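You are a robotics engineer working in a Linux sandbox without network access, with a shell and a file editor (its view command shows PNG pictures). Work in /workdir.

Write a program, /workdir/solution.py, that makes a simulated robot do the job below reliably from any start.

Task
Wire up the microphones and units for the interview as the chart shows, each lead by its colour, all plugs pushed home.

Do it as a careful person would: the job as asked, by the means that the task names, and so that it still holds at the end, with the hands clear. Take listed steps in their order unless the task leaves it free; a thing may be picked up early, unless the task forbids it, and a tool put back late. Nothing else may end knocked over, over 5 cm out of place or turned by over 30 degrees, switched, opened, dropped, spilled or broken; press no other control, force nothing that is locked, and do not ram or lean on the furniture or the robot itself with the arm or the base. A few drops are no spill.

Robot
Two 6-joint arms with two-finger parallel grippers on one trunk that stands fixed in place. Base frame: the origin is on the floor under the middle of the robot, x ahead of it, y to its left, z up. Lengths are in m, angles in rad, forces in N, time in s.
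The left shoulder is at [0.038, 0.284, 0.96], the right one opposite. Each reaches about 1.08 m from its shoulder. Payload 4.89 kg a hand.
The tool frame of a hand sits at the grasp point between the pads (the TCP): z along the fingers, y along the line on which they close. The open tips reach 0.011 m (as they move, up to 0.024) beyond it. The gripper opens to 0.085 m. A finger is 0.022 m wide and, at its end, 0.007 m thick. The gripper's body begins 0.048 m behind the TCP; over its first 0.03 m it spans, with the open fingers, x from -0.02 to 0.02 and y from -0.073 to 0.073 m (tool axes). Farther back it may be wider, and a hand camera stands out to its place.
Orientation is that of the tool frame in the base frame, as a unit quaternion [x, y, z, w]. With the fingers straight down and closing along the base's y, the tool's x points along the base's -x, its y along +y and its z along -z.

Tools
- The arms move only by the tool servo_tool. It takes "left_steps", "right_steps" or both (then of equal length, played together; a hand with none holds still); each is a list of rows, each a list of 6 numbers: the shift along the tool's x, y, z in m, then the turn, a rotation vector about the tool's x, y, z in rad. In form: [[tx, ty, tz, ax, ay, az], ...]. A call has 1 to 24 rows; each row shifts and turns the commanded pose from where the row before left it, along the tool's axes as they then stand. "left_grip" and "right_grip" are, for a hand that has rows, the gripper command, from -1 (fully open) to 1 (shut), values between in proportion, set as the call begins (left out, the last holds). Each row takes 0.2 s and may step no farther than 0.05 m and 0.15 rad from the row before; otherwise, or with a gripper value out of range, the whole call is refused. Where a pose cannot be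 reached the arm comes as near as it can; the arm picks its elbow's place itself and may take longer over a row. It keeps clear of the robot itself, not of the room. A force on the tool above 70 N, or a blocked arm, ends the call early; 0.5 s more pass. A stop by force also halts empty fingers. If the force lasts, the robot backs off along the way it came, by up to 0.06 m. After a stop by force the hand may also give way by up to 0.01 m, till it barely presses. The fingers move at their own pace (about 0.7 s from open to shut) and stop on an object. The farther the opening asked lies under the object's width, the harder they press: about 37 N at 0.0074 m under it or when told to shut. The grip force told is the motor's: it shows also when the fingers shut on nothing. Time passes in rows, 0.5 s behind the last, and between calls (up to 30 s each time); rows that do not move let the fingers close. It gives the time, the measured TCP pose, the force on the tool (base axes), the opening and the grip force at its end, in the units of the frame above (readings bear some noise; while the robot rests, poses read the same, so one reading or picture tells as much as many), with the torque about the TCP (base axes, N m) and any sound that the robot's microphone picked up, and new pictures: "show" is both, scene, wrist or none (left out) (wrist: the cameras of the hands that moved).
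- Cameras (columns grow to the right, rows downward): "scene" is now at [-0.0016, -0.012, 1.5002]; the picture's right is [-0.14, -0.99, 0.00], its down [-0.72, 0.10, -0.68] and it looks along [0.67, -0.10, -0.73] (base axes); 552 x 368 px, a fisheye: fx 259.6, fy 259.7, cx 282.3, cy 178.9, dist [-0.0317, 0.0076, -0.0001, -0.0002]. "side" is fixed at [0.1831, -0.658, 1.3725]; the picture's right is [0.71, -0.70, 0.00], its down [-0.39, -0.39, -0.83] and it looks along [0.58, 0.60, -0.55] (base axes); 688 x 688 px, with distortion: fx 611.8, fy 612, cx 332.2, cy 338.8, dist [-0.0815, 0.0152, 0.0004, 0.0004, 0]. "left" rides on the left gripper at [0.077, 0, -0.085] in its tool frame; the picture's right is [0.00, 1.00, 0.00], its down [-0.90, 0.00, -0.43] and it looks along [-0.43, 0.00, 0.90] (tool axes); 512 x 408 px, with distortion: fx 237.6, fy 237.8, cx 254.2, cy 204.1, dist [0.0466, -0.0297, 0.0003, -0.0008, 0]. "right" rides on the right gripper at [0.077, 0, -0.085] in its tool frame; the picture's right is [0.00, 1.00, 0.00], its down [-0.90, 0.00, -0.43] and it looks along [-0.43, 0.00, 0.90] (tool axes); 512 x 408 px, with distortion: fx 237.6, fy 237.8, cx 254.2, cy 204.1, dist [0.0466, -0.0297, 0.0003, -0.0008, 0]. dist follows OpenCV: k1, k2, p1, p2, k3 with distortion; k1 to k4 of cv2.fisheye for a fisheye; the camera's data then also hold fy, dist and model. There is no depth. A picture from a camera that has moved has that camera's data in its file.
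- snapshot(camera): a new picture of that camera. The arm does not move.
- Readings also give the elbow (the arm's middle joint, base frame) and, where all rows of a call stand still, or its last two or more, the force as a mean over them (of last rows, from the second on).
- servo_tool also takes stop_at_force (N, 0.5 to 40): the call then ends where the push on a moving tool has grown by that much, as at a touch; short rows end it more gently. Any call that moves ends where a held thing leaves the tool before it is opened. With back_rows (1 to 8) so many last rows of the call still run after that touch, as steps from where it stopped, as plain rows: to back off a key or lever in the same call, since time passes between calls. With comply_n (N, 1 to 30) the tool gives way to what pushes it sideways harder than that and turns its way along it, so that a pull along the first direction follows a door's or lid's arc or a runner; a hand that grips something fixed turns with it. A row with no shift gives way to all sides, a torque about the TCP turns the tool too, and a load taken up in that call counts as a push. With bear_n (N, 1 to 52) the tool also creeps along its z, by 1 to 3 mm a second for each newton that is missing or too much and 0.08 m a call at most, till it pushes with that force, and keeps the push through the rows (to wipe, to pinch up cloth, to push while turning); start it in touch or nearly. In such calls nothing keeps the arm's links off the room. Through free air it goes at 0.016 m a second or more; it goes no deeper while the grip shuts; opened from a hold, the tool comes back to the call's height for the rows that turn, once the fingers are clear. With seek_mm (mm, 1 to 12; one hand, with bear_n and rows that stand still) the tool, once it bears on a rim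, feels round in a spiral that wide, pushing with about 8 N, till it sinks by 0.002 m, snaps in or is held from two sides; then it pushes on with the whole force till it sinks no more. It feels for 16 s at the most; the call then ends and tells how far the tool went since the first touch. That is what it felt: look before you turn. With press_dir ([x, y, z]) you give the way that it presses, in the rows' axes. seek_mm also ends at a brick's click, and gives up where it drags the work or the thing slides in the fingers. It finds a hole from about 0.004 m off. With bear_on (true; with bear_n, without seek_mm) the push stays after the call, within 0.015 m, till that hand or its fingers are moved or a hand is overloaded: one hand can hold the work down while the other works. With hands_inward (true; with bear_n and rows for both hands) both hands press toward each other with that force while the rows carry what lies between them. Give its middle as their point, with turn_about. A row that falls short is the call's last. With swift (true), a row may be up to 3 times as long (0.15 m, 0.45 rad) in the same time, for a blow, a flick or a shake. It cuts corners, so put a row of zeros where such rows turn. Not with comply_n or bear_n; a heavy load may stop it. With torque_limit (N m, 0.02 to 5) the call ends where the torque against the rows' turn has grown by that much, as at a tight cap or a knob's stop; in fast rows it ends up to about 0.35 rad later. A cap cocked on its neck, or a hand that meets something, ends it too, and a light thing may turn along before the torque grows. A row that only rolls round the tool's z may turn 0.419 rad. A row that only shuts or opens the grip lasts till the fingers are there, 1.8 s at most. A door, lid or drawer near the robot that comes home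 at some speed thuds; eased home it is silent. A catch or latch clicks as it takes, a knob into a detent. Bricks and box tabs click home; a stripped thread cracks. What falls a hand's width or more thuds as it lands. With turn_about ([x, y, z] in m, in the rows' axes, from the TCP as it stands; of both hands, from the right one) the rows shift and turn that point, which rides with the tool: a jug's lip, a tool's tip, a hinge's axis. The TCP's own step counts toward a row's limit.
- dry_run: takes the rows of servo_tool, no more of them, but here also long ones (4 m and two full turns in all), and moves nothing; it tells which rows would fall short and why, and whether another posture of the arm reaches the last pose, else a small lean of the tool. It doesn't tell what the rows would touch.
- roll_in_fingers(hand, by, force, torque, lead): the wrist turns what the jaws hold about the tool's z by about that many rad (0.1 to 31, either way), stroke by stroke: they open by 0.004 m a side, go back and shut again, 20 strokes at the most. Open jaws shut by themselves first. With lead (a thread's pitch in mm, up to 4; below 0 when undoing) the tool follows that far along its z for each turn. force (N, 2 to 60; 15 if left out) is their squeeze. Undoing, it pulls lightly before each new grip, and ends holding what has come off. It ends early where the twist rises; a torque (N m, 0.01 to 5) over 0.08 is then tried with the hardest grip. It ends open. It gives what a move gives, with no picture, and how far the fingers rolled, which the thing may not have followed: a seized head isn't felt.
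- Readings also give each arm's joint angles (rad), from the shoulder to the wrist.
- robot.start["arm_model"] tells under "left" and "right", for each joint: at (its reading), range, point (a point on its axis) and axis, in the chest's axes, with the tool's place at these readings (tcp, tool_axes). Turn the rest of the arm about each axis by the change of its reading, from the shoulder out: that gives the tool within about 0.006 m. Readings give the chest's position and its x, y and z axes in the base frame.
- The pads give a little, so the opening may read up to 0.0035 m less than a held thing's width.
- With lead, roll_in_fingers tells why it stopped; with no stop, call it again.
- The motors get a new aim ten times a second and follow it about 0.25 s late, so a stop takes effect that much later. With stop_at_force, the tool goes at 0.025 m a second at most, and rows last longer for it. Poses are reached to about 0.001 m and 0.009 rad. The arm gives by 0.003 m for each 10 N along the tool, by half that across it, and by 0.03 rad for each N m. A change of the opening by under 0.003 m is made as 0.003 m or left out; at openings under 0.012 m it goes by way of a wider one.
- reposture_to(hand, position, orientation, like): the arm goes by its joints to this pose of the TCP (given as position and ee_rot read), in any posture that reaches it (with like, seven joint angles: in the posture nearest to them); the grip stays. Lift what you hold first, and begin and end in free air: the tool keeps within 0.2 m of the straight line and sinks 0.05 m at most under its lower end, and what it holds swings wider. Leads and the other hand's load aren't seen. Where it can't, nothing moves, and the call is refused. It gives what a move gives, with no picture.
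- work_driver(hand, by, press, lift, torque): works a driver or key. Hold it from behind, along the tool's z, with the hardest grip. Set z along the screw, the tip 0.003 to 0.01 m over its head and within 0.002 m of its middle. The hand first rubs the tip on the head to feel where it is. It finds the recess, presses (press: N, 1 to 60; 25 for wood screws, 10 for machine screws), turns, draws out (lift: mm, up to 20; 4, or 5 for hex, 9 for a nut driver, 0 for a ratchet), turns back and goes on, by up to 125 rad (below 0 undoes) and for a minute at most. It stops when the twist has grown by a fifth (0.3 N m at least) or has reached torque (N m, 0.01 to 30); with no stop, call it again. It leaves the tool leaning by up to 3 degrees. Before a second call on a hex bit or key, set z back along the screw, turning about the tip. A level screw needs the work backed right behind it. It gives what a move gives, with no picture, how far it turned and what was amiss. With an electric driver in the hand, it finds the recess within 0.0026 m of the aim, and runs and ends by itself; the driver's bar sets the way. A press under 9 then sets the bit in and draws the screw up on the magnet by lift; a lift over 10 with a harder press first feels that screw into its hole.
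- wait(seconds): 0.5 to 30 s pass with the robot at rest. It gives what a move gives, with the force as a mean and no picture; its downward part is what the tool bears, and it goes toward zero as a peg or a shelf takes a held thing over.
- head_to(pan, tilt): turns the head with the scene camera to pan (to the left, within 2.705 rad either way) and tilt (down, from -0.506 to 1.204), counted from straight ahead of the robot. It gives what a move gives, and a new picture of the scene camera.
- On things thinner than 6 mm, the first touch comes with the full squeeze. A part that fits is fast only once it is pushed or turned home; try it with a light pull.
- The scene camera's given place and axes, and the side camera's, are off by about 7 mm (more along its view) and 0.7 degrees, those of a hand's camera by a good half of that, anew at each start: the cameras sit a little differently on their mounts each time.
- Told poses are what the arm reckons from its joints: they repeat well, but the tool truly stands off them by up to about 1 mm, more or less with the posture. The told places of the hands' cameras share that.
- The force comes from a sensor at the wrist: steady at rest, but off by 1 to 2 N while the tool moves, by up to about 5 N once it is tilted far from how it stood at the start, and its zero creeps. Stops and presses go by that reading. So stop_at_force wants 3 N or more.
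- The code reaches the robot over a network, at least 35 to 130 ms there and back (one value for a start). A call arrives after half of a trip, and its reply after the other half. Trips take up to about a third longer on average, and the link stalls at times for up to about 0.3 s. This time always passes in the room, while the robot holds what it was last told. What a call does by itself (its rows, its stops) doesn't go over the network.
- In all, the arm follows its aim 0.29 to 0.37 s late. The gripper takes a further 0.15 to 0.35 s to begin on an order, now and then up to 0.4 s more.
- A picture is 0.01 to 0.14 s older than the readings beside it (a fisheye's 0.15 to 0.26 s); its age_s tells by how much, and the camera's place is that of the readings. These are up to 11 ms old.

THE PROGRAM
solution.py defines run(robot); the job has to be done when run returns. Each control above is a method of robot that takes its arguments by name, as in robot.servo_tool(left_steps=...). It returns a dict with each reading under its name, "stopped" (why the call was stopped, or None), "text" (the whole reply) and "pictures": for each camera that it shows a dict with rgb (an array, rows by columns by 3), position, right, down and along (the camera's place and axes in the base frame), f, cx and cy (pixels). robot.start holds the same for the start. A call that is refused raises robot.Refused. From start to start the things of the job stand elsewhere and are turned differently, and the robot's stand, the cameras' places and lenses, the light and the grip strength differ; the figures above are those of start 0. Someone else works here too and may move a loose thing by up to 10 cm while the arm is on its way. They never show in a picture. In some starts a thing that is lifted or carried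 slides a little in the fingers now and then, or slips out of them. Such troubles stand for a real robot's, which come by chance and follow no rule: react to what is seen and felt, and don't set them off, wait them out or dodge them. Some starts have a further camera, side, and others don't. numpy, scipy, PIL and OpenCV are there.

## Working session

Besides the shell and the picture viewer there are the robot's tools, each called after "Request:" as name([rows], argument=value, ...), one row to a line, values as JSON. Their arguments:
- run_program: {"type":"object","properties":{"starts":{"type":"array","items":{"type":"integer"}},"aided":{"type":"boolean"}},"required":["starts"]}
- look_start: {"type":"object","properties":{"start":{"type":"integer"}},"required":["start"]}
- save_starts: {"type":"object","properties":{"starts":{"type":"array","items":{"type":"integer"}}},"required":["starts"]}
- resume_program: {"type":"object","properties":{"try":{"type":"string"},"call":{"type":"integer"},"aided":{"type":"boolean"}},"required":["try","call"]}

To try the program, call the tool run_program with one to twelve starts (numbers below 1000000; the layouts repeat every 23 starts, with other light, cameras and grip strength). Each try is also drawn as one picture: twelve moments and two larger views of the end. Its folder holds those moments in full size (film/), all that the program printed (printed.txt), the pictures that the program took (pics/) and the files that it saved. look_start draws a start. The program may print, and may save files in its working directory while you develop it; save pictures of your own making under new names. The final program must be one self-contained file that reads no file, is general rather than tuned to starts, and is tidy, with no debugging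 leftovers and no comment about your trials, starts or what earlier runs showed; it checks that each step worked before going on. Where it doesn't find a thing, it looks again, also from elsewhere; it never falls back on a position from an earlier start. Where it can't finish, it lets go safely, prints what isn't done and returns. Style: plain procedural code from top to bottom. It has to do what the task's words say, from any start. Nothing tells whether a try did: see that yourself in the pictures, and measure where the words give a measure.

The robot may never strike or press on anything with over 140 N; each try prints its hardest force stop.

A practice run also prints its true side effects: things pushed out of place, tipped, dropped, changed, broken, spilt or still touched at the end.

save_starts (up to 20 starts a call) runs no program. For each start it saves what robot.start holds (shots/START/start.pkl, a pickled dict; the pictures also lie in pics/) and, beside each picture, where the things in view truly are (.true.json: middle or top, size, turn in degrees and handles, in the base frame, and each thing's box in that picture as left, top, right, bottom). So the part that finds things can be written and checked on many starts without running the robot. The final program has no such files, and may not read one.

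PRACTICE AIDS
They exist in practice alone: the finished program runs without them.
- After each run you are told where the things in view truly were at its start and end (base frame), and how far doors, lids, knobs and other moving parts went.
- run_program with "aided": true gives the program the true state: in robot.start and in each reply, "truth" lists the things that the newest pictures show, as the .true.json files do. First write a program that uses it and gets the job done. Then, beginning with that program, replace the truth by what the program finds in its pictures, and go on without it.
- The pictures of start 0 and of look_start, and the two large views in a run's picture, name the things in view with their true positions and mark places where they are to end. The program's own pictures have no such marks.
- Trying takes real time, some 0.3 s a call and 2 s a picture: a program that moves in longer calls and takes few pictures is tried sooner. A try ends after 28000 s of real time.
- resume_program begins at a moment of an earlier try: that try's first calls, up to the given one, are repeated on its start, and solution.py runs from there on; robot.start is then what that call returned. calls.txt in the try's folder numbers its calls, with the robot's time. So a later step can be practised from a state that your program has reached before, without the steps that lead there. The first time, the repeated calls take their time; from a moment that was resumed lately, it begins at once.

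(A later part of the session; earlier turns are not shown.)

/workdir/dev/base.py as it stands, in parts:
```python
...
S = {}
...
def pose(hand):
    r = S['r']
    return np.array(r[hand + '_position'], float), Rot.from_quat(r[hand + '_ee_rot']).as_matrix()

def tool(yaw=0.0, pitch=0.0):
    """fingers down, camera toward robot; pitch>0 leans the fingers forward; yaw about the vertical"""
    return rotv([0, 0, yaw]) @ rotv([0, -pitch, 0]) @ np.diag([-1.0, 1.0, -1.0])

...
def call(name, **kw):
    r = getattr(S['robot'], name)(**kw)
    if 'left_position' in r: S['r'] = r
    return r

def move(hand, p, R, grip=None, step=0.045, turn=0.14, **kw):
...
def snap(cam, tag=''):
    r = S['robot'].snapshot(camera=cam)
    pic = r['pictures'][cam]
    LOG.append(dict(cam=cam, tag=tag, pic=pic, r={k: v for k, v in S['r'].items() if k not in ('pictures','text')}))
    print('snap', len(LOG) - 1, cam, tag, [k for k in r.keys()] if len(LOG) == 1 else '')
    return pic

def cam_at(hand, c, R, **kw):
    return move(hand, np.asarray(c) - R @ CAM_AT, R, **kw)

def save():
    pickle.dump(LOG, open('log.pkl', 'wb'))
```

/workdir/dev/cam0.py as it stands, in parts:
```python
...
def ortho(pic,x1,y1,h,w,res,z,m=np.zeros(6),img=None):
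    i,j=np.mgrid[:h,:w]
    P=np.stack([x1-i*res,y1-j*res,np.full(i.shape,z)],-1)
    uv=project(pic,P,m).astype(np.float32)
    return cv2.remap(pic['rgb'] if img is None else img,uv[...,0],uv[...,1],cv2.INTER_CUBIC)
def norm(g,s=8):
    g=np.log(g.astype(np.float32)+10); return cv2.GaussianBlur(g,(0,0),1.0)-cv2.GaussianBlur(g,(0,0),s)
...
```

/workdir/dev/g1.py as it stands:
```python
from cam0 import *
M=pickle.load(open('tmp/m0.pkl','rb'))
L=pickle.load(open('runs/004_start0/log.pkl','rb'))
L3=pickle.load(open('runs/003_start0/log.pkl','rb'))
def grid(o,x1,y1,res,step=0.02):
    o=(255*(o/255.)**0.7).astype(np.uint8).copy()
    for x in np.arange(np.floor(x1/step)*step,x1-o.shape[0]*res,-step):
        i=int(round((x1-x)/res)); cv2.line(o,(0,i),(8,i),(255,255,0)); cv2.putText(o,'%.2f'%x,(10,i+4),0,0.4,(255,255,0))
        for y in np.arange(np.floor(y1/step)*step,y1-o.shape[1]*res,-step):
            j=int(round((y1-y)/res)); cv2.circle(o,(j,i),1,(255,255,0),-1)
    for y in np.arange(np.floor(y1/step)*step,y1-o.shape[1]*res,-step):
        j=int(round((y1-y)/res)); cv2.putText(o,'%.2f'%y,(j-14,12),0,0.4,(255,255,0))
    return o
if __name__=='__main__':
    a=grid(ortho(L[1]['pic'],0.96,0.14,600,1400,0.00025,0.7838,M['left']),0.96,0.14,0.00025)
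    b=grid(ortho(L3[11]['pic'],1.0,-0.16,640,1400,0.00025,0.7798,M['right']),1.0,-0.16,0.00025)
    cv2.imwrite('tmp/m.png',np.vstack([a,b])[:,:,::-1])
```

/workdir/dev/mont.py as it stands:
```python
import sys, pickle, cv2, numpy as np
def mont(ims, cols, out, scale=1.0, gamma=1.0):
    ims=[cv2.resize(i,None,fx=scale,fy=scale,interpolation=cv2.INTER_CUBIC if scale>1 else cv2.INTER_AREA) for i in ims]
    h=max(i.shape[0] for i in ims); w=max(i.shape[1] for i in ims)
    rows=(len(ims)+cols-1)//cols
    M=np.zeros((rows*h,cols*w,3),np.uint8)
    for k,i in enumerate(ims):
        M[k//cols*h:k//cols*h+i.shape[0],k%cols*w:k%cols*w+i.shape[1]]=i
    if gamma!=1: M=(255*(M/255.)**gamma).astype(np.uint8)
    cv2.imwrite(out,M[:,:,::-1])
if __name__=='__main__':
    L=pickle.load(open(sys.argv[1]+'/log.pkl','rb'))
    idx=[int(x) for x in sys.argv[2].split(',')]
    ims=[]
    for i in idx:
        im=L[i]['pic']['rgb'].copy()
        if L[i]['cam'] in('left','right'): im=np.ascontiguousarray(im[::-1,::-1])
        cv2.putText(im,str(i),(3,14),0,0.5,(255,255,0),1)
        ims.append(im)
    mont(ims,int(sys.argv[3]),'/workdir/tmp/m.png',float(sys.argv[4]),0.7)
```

View /workdir/tmp/m.png

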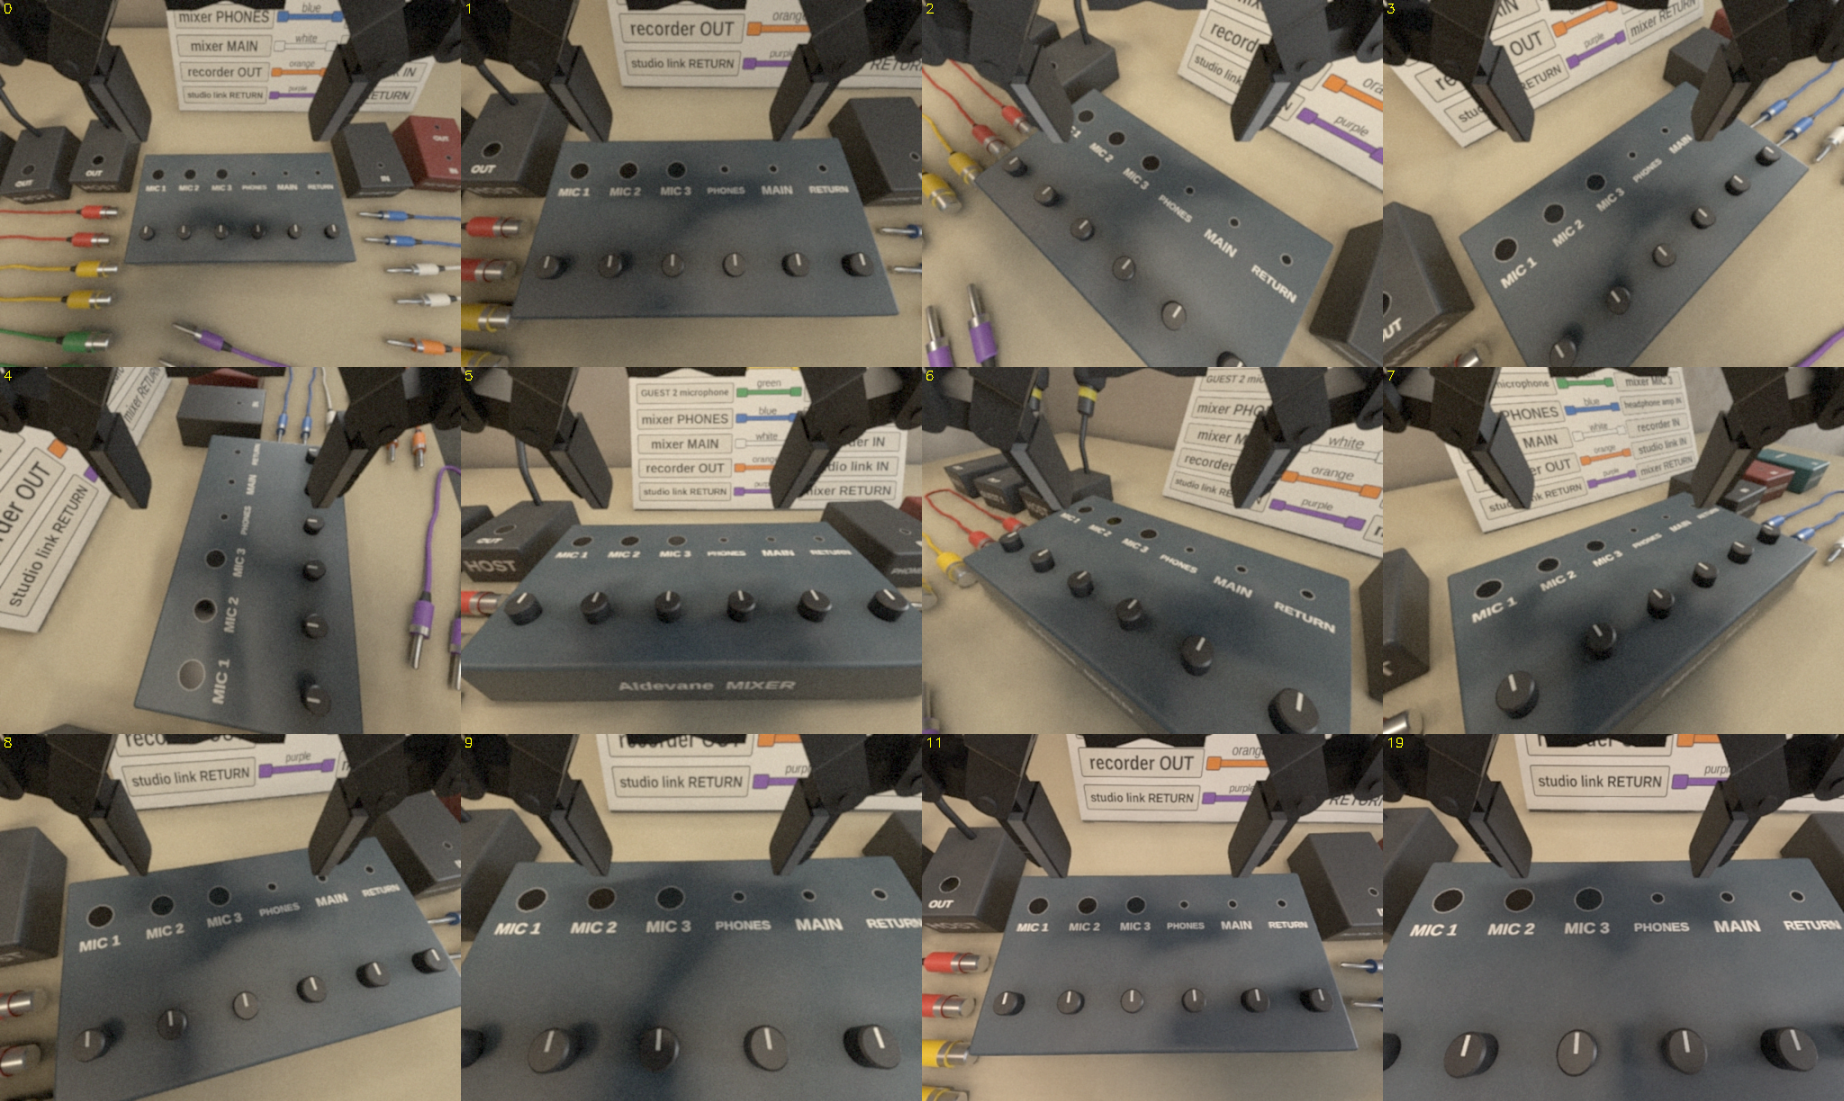

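```bash
cd /workdir && sed -i 's/0.7798/0.7855/' dev/g1.py && python3 dev/g1.py
```

```text
(no output)
```

View /workdir/tmp/m.png

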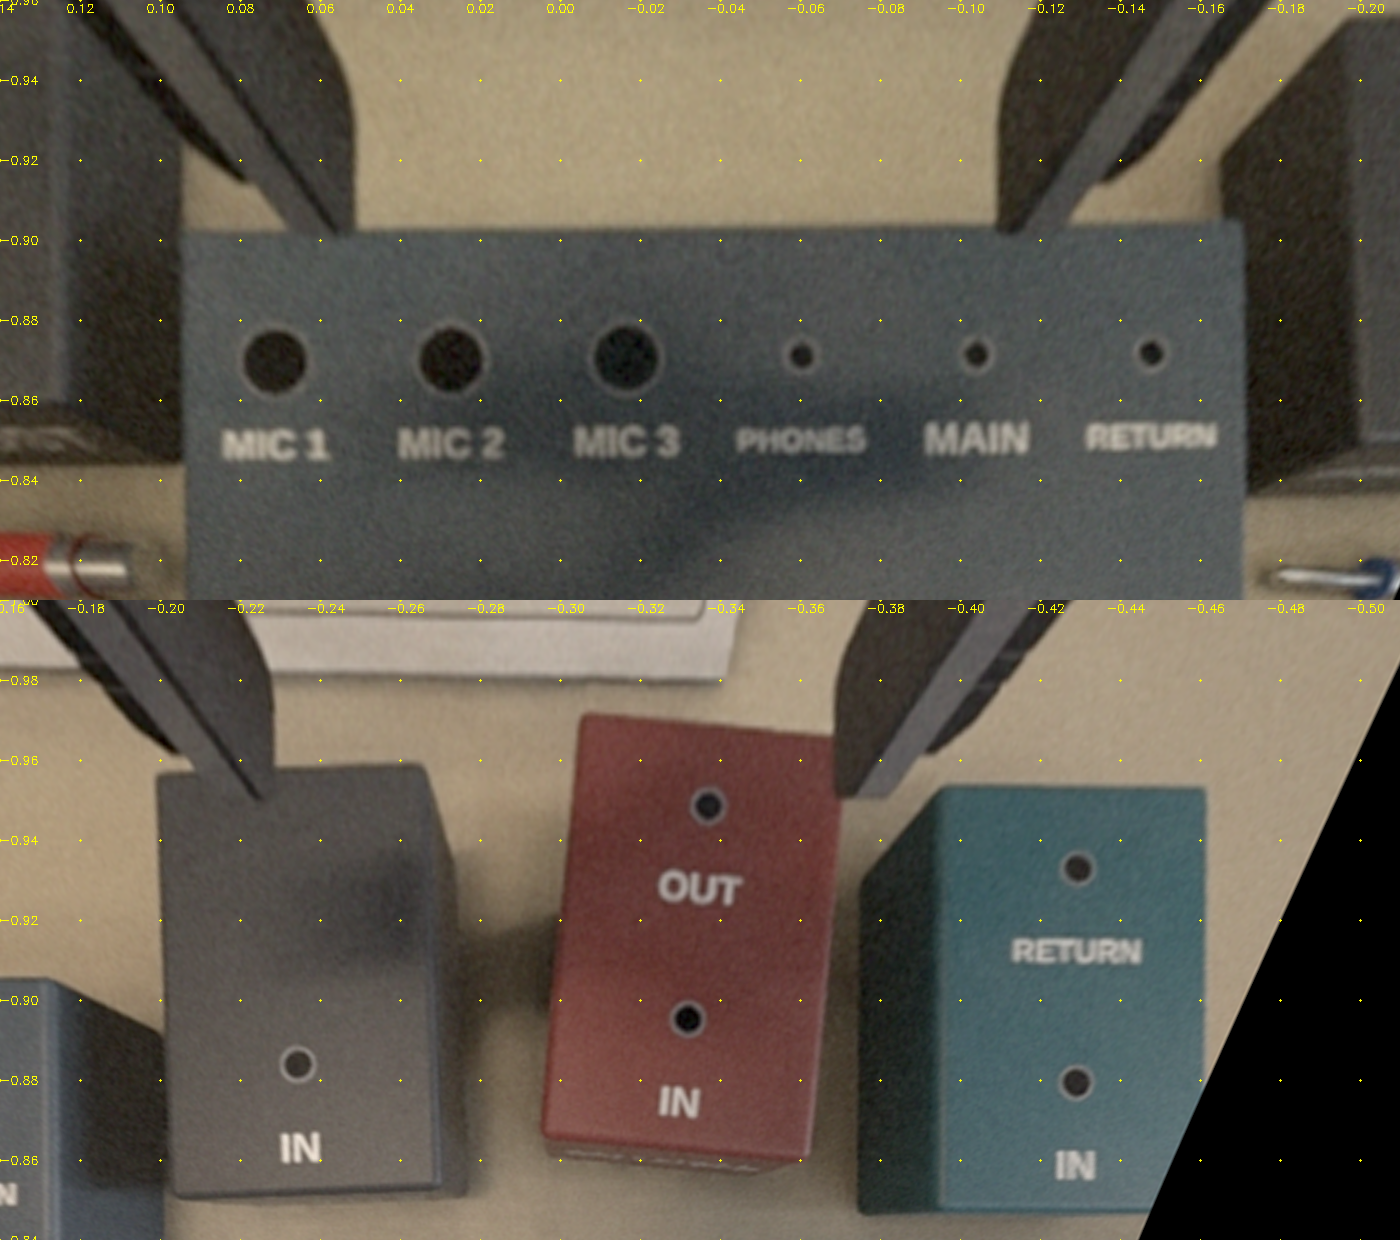

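```bash
cd /workdir && cat > dev/g2.py <<'EOF'
from g1 import *
def height(pa,pb,ma,mb,x,y,zs,half=0.015):
    out=[]
    n=int(2*half/0.0004)
    for z in zs:
        a=norm(ortho(pa,x+half,y+half,n,n,0.0004,z,ma,pa['rgb'].min(2))); b=norm(ortho(pb,x+half,y+half,n,n,0.0004,z,mb,pb['rgb'].min(2)))
        out.append(np.corrcoef(a.ravel(),b.ravel())[0,1])
    return round(zs[np.argmax(out)],4),round(max(out),2)
zs=np.arange(0.765,0.81,0.0005)
R_,L_=M['right'],M['left']
print('amp',height(L3[11]['pic'],L3[9]['pic'],R_,R_,0.875,-0.235,zs,0.02), 'rec',height(L3[11]['pic'],L3[9]['pic'],R_,R_,0.885,-0.33,zs,0.02))
print('host',height(L3[0]['pic'],L[1]['pic'],L_,L_,0.885,0.155,zs,0.02),height(L3[0]['pic'],L3[2]['pic'],L_,L_,0.87,0.25,zs,0.02))
print('knob',height(L[1]['pic'],L[5]['pic'],L_,L_,0.79,-0.017,np.arange(0.79,0.82,0.0005),0.007),height(L[1]['pic'],L[9]['pic'],L_,L_,0.79,-0.017,np.arange(0.79,0.82,0.0005),0.007))
print('chart',[(x,height(L[1]['pic'],L[0]['pic'],L_,L_,x,0.0,np.arange(0.73,0.9,0.001),0.008)) for x in (1.03,1.045,1.06,1.075)])
a=grid(ortho(L3[1]['pic'],0.77,0.2,560,900,0.000125,0.749,M['left']),0.77,0.2,0.000125,0.01)
b=grid(ortho(L3[10]['pic'],0.77,-0.21,560,900,0.000125,0.748,M['right']),0.77,-0.21,0.000125,0.01)
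c=grid(ortho(L3[0]['pic'],1.06,0.42,720,1800,0.0004,0.7838,M['left']),1.06,0.42,0.0004)
cv2.imwrite('tmp/m.png',np.vstack([np.hstack([a,b]),c])[:,:,::-1])
EOF
python3 dev/g2.py
```

```text
amp (np.float64(0.7835), np.float64(0.78)) rec (np.float64(0.778), np.float64(0.8))
host (np.float64(0.7835), np.float64(0.83)) (np.float64(0.783), np.float64(0.82))
knob (np.float64(0.794), np.float64(0.68)) (np.float64(0.7945), np.float64(0.86))
chart [(1.03, (np.float64(0.843), np.float64(0.91))), (1.045, (np.float64(0.837), np.float64(0.93))), (1.06, (np.float64(0.83), np.float64(0.95))), (1.075, (np.float64(0.823), np.float64(0.54)))]
numpy/lib/_function_base_impl.py:3065: RuntimeWarning: invalid value encountered in divide
  c /= stddev[:, None]
numpy/lib/_function_base_impl.py:3066: RuntimeWarning: invalid value encountered in divide
  c /= stddev[None, :]
```

View /workdir/tmp/m.png

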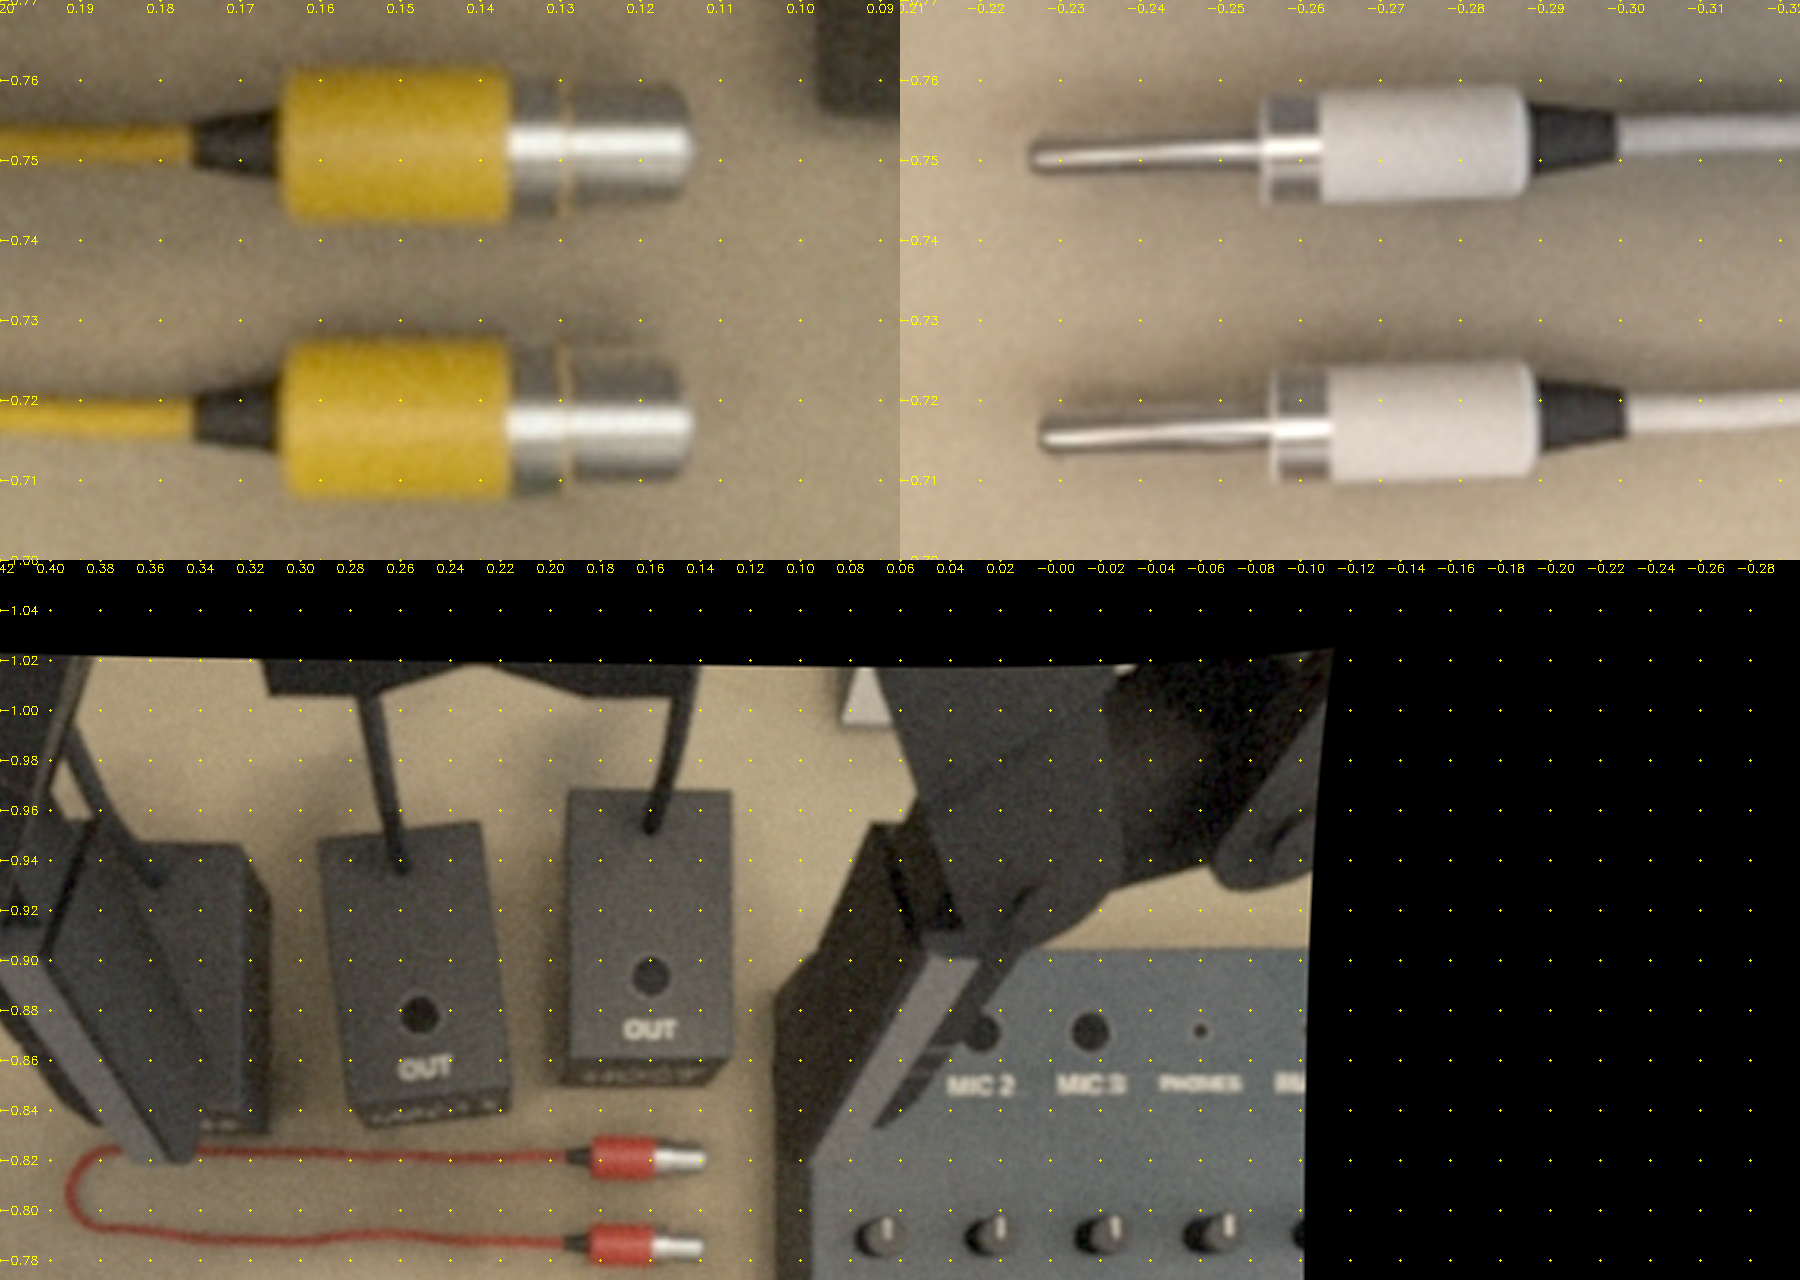

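```bash
cd /workdir
cat > dev/e3.py <<'EOF'
def still(hand, n=2, **kw):
    return call('servo_tool', **{hand + '_steps': [[0.0]*6]*n}, **kw)
def G(gap): return 1 - 2 * gap / 0.085
def run(robot):
    S['robot'] = robot; S['r'] = robot.start
    try:
        h = 'left'
        a = np.radians(50)
        move(h, [0.68, 0.05, 0.80], tool(-np.pi/2, 0), grip=G(0.028))
        r = move(h, [0.68, 0.05, 0.755], tool(-np.pi/2, 0), stop_at_force=3, step=0.003); print(r['text'])
        move(h, [0.68, 0.05, 0.82], tool(-np.pi/2, 0))
        R = tool(-np.pi/2, a)
        move(h, [0.70, 0.07, 0.82], R)
        move(h, [0.70, 0.07, 0.775], R)
        r = move(h, [0.70, 0.07, 0.755], R, stop_at_force=3, step=0.002); print(r['text'][:300])
        move(h, [0.70, 0.07, 0.83], R)
        d = np.array([0, -1.0, 0])
        sh = np.array([0.7178, 0.1298, 0.749])
        p = sh - d * (0.024 + 0.0113); p[2] = 0.739 + 0.0253
        move(h, p + [0, 0, 0.06], R); still(h); snap(h, 'above')
        move(h, p, R, step=0.02); still(h); snap(h, 'at')
        r = still(h, 1, left_grip=1.0); print(r['text'][:400]); snap(h, 'shut')
        tip_t = R.T @ (sh + d * 0.015 - p); ax_t = R.T @ d
        move(h, p + [0, 0, 0.05], R, step=0.02); snap(h, 'lifted')
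        move(h, p + [0, 0, 0.12], R, step=0.02)
        R2 = tool(0, np.pi/2 - a)
        print(R2 @ ax_t)
        sock = np.array([0.8703, 0.0275, 0.7836])
        move(h, np.array([0.78, 0.12, 0.85]) - R2 @ tip_t, R2, step=0.02, turn=0.12); snap(h, 'turned'); snap('side')
        move(h, sock + [0, 0, 0.04] - R2 @ tip_t, R2, step=0.02); still(h); snap(h, 'over')
        move(h, sock + [0, 0, 0.005] - R2 @ tip_t, R2, step=0.02); still(h); snap(h, 'near'); snap('side')
        for dz in (-0.002, -0.006, -0.010, -0.014, -0.018, -0.022):
            r = move(h, sock + [0, 0, dz] - R2 @ tip_t, R2, step=0.002, stop_at_force=30); print(r['text'][:420].replace('\n', ' | '))
        snap(h, 'in')
        r = still(h, 2, left_grip=G(0.03)); snap(h, 'open')
        p, _ = pose(h)
        move(h, p - 0.06 * R2[:, 2], R2, step=0.02); snap(h, 'back')
        cam_at(h, [0.70, 0.15, 1.05], tool(0, 0), grip=-1); snap(h, 'overview'); snap('side')
    finally:
        save()
EOF
cat dev/base.py dev/e3.py > solution.py
```

```text
(no output)
```

Request:
run_program(starts=[0])

```text
start 0: the program ran to its end; ended at 53 s after 42 calls; force stops 1, the hardest at 78 N; side effects: none; picture: runs/005_start0/film.png
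truly, at the start (base frame, m): red patch lead middle [0.812, 0.305, 0.744]; red microphone plug middle [0.789, 0.163, 0.75], turned 179.0 degrees; red microphone plug middle [0.827, 0.162, 0.75], turned -1.0 degrees; yellow patch lead middle [0.735, 0.288, 0.744]; yellow microphone plug middle [0.718, 0.146, 0.75], turned 0.0 degrees; yellow microphone plug middle [0.752, 0.146, 0.75], turned -180.0 degrees; green patch lead middle [0.663, 0.281, 0.744]; green microphone plug middle [0.644, 0.139, 0.75], turned -1.0 degrees; green microphone plug middle [0.675, 0.138, 0.75], turned 179.0 degrees; blue patch lead middle [0.799, -0.383, 0.743]; blue jack plug middle [0.788, -0.246, 0.747], turned -3.0 degrees; blue jack plug middle [0.823, -0.248, 0.747], turned 176.0 degrees; white patch lead middle [0.739, -0.401, 0.743]; white jack plug middle [0.717, -0.265, 0.747], turned -179.0 degrees; white jack plug middle [0.752, -0.263, 0.747], turned 2.0 degrees; orange patch lead middle [0.635, -0.374, 0.743]
truly, at the end (base frame, m): red patch lead middle [0.812, 0.305, 0.744]; red microphone plug middle [0.789, 0.163, 0.75], turned 179.0 degrees; red microphone plug middle [0.827, 0.162, 0.75], turned -1.0 degrees; yellow patch lead middle [0.67, 0.07, 0.765]; yellow microphone plug middle [0.84, 0.024, 0.795], turned -65.0 degrees; yellow microphone plug middle [0.754, 0.137, 0.751], turned 56.0 degrees; green patch lead middle [0.663, 0.281, 0.744]; green microphone plug middle [0.644, 0.139, 0.75], turned -1.0 degrees; green microphone plug middle [0.677, 0.138, 0.75], turned 179.0 degrees; blue patch lead middle [0.799, -0.383, 0.743]; blue jack plug middle [0.788, -0.246, 0.747], turned -3.0 degrees; blue jack plug middle [0.823, -0.248, 0.747], turned 176.0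 degrees; white patch lead middle [0.739, -0.401, 0.743]; white jack plug middle [0.717, -0.265, 0.747], turned -179.0 degrees; white jack plug middle [0.752, -0.263, 0.747], turned 2.0 degrees; orange patch lead middle [0.635, -0.374, 0.743]
9 -0.86  0.14] t 40.9 F [-1.3, -0.4, 3.2] gap 0.0191 [0.387, 0.965, 0.0, 1.375, 3.016, 1.819, 0.305]
time: 40.9 | left_position: [0.8236, 0.0269, 0.8093] | left_ee_rot: [-0.002, 0.937, -0.002, 0.349] | left_force: [-1.3, -0.4, 3.2] | left_torque: [0.05, 0.03, 0.05] | left_finger_gap: 0.0191 | left_grasp_force: 36.4 | left_joint angles: [0.387, 0.965, 0.0, 1.375, 3.016, 1.819, 0.305] | left_elbow: [0.381, 0.281, 1.2018] | right_position: [0.5762, -0.2757, 1.0691] | right_ee_rot: [0.0, 1.0, 0.0, 0.0] | right_force: [-0.7, -0.8, 0.9] | right_
STOPPED stopped in row 10 (left hand): the force on the tool changed by as much as was asked; the commanded pose now lies on the row's line, as far along as the tool got
move left [0.8234 0.0275 0.7894] err [ 1.1 -0.9 19.8] [-0.04 -0.86  0.11] t 43.7 F [-0.7, -0.6, 1.9] gap 0.0191 [0.389, 0.967, 0.0, 1.372, 3.014, 1.822, 0.302]
time: 43.7 | left_position: [0.8245, 0.0266, 0.8092] | left_ee_rot: [-0.001, 0.937, 0.0, 0.349] | left_force: [-0.7, -0.6, 1.9] | left_torque: [0.05, -0.05, 0.06] | left_finger_gap: 0.0191 | left_grasp_force: 37.2 | left_joint angles: [0.389, 0.967, 0.0, 1.372, 3.014, 1.822, 0.302] | left_elbow: [0.381, 0.281, 1.2018] | right_position: [0.5765, -0.2756, 1.0689] | right_ee_rot: [0.0, 1.0, 0.0, 0.0] | right_force: [-0.4, -0.1, 0.2] | right_to
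STOPPED stopped in row 11 (left hand): the force on the tool changed by as much as was asked; the commanded pose now lies on the row's line, as far along as the tool got
move left [0.8234 0.0275 0.7854] err [ 1.2 -0.5 23.8] [-0.04 -1.22  0.11] t 46.5 F [-1.9, -0.8, 3.5] gap 0.0191 [0.389, 0.967, 0.0, 1.374, 3.021, 1.824, 0.3]
time: 46.5 | left_position: [0.8246, 0.027, 0.8092] | left_ee_rot: [-0.001, 0.936, 0.0, 0.352] | left_force: [-1.9, -0.8, 3.5] | left_torque: [0.07, 0.01, 0.05] | left_finger_gap: 0.0191 | left_grasp_force: 36.5 | left_joint angles: [0.389, 0.967, 0.0, 1.374, 3.021, 1.824, 0.3] | left_elbow: [0.381, 0.2811, 1.2009] | right_position: [0.5764, -0.2755, 1.0689] | right_ee_rot: [0.0, 1.0, 0.0, 0.0] | right_force: [-0.9, -0.1, 0.1] | right_torqu
snap 9 left in 
snap 10 left open 
move left [0.7855 0.0271 0.8556] err [ 0.3  0.2 -1.6] [ 0.11 -0.24  0.04] t 50.4 F [-0.1, -0.7, -0.4] gap 0.0299 [0.41, 0.833, 0.0, 1.494, 2.985, 1.833, 0.319]
snap 11 left back 
move left [0.777 0.15  0.965] err [0.5 0.7 0.1] [-0.34  0.34  0.11] t 52.5 F [0.0, -0.1, -0.5] gap 0.0847 [0.182, 0.693, 0.0, 1.082, 1.772, 1.566, 0.183]
snap 12 left overview 
snap 13 side
```

```bash
cd /workdir && grep -E '^(move|STOPPED|time.*\|)' runs/005_start0/printed.txt | cut -c1-175 | head -32; python3 dev/mont.py runs/005_start0 0,2,3,4,6,7,9,11,12 3 1.15
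```

```text
move left [0.68 0.05 0.8 ] err [-0.5 -1.  -0.4] [-0.08  0.08 -0.  ] t 3.2 F [-0.2, 0.4, 0.4] gap 0.0275 [0.351, 0.754, 0.0, 1.436, 2.19, 1.569, -1.218]
STOPPED stopped in row 15 (left hand): the force on the tool changed by as much as was asked; the commanded pose now lies on the row's line, as far along as the tool got
move left [0.68  0.05  0.755] err [0.1 1.4 9.6] [-0.24  0.08  0.16] t 6.7 F [0.2, 0.4, 1.4] gap 0.0275 [0.349, 0.803, 0.0, 1.456, 2.258, 1.567, -1.218]
move left [0.68 0.05 0.82] err [-0.8 -0.7 -0.1] [ 0.32  0.   -0.32] t 7.8 F [0.1, 0.4, -0.7] gap 0.0275 [0.354, 0.726, 0.0, 1.426, 2.152, 1.576, -1.222]
move left [0.7  0.07 0.82] err [ 0.8  0.2 -0.5] [ 0.06 -0.37  0.17] t 10.0 F [-1.5, -1.0, 2.0] gap 0.0275 [0.047, 0.761, 0.0, 1.677, 2.505, 0.7, -1.492]
move left [0.7   0.07  0.775] err [-0.3 -0.8 -0.2] [-0.05  0.18  0.  ] t 10.8 F [-1.3, -1.0, 2.3] gap 0.0275 [0.049, 0.845, 0.0, 1.672, 2.573, 0.698, -1.492]
STOPPED stopped in row 8 (left hand): the force on the tool changed by as much as was asked; the commanded pose now lies on the row's line, as far along as the tool got
move left [0.7   0.07  0.755] err [-0.2  0.4  8.7] [-0.01  0.07  0.15] t 13.1 F [-1.3, -1.1, 2.8] gap 0.0275 [0.047, 0.866, 0.0, 1.67, 2.592, 0.7, -1.494]
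move left [0.7  0.07 0.83] err [-0.1  0.3 -0.2] [-0.12  0.12 -0.32] t 14.1 F [-1.2, -0.8, 0.8] gap 0.0275 [0.047, 0.742, 0.0, 1.672, 2.464, 0.698, -1.504]
move left [0.7178 0.1651 0.8243] err [-0.2  0.2  0.1] [ 0.21 -0.08  0.4 ] t 15.4 F [-1.6, -1.5, 2.1] gap 0.0275 [-0.098, 0.721, 0.0, 1.674, 2.286, 0.705, -1.714]
move left [0.7178 0.1651 0.7643] err [ 0.3 -0.4  0. ] [-0.16  0.   -0.18] t 18.1 F [-1.2, -0.9, 2.2] gap 0.0275 [-0.099, 0.834, 0.0, 1.667, 2.377, 0.7, -1.731]
move left [0.7178 0.1651 0.8143] err [ 0.  -0.3  0. ] [-0.16  0.   -0.18] t 22.1 F [-1.1, -1.0, 0.7] gap 0.0196 [-0.099, 0.742, 0.0, 1.669, 2.288, 0.702, -1.73]
move left [0.7178 0.1651 0.8843] err [-0.1  0.  -0.7] [-0.16  0.   -0.18] t 23.7 F [-1.0, -0.8, 1.5] gap 0.0196 [-0.099, 0.628, 0.0, 1.646, 2.15, 0.702, -1.731]
move left [0.7331 0.12   0.8738] err [0.5 0.9 0.5] [ 0.57 -0.24  0.45] t 27.2 F [0.0, -0.1, -0.8] gap 0.0196 [0.304, 0.648, 0.0, 1.805, 3.128, 1.777, 0.234]
move left [0.8234 0.0275 0.8474] err [-1.2 -1.4 -0.6] [-0.32 -0.13 -0.12] t 29.5 F [0.0, -0.6, -0.9] gap 0.0196 [0.387, 0.899, 0.0, 1.377, 2.941, 1.812, 0.304]
move left [0.8234 0.0275 0.8124] err [-0.1 -0.9  1.7] [ 0.15 -0.24 -0.07] t 31.8 F [-0.1, -0.3, 3.0] gap 0.0196 [0.389, 0.955, 0.0, 1.372, 2.99, 1.82, 0.3]
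move left [0.8234 0.0275 0.8054] err [-1.3 -0.3  6.4] [-0.47 -0.5  -0.05] t 34.8 F [-6.0, -0.8, 12.5] gap 0.0196 [0.386, 0.956, 0.0, 1.381, 3.009, 1.812, 0.304]
time: 34.8 | left_position: [0.8221, 0.0272, 0.8118] | left_ee_rot: [-0.001, 0.938, -0.004, 0.346] | left_force: [-6.0, -0.8, 12.5] | left_torque: [0.06, -0.34, 0.06] | left_f
move left [0.8234 0.0275 0.8014] err [-1.  -0.7  8.9] [-0.11 -0.6  -0.04] t 36.7 F [-10.3, 0.0, 28.0] gap 0.0196 [0.387, 0.962, 0.0, 1.375, 3.007, 1.817, 0.3]
time: 36.7 | left_position: [0.8224, 0.0268, 0.8103] | left_ee_rot: [0.0, 0.938, -0.001, 0.347] | left_force: [-10.3, 0.0, 28.0] | left_torque: [0.07, -0.23, 0.06] | left_fing
move left [0.8234 0.0275 0.7974] err [-0.3  0.1 11.9] [-0.04 -0.24  0.11] t 38.8 F [-12.8, 3.4, 48.4] gap 0.0191 [0.387, 0.963, 0.0, 1.368, 2.993, 1.817, 0.304]
time: 38.8 | left_position: [0.8231, 0.0276, 0.8093] | left_ee_rot: [-0.001, 0.939, 0.0, 0.344] | left_force: [-12.8, 3.4, 48.4] | left_torque: [-0.22, -0.12, 0.11] | left_fin
STOPPED stopped in row 8 (left hand): the force on the tool passed its limit at 78 N (the readings are from after the stop); the commanded pose is now the measured one
move left [0.8234 0.0275 0.7934] err [ 0.2 -0.6 15.9] [-0.29 -0.86  0.14] t 40.9 F [-1.3, -0.4, 3.2] gap 0.0191 [0.387, 0.965, 0.0, 1.375, 3.016, 1.819, 0.305]
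time: 40.9 | left_position: [0.8236, 0.0269, 0.8093] | left_ee_rot: [-0.002, 0.937, -0.002, 0.349] | left_force: [-1.3, -0.4, 3.2] | left_torque: [0.05, 0.03, 0.05] | left_fin
STOPPED stopped in row 10 (left hand): the force on the tool changed by as much as was asked; the commanded pose now lies on the row's line, as far along as the tool got
move left [0.8234 0.0275 0.7894] err [ 1.1 -0.9 19.8] [-0.04 -0.86  0.11] t 43.7 F [-0.7, -0.6, 1.9] gap 0.0191 [0.389, 0.967, 0.0, 1.372, 3.014, 1.822, 0.302]
time: 43.7 | left_position: [0.8245, 0.0266, 0.8092] | left_ee_rot: [-0.001, 0.937, 0.0, 0.349] | left_force: [-0.7, -0.6, 1.9] | left_torque: [0.05, -0.05, 0.06] | left_finge
STOPPED stopped in row 11 (left hand): the force on the tool changed by as much as was asked; the commanded pose now lies on the row's line, as far along as the tool got
move left [0.8234 0.0275 0.7854] err [ 1.2 -0.5 23.8] [-0.04 -1.22  0.11] t 46.5 F [-1.9, -0.8, 3.5] gap 0.0191 [0.389, 0.967, 0.0, 1.374, 3.021, 1.824, 0.3]
time: 46.5 | left_position: [0.8246, 0.027, 0.8092] | left_ee_rot: [-0.001, 0.936, 0.0, 0.352] | left_force: [-1.9, -0.8, 3.5] | left_torque: [0.07, 0.01, 0.05] | left_finger_
move left [0.7855 0.0271 0.8556] err [ 0.3  0.2 -1.6] [ 0.11 -0.24  0.04] t 50.4 F [-0.1, -0.7, -0.4] gap 0.0299 [0.41, 0.833, 0.0, 1.494, 2.985, 1.833, 0.319]
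```

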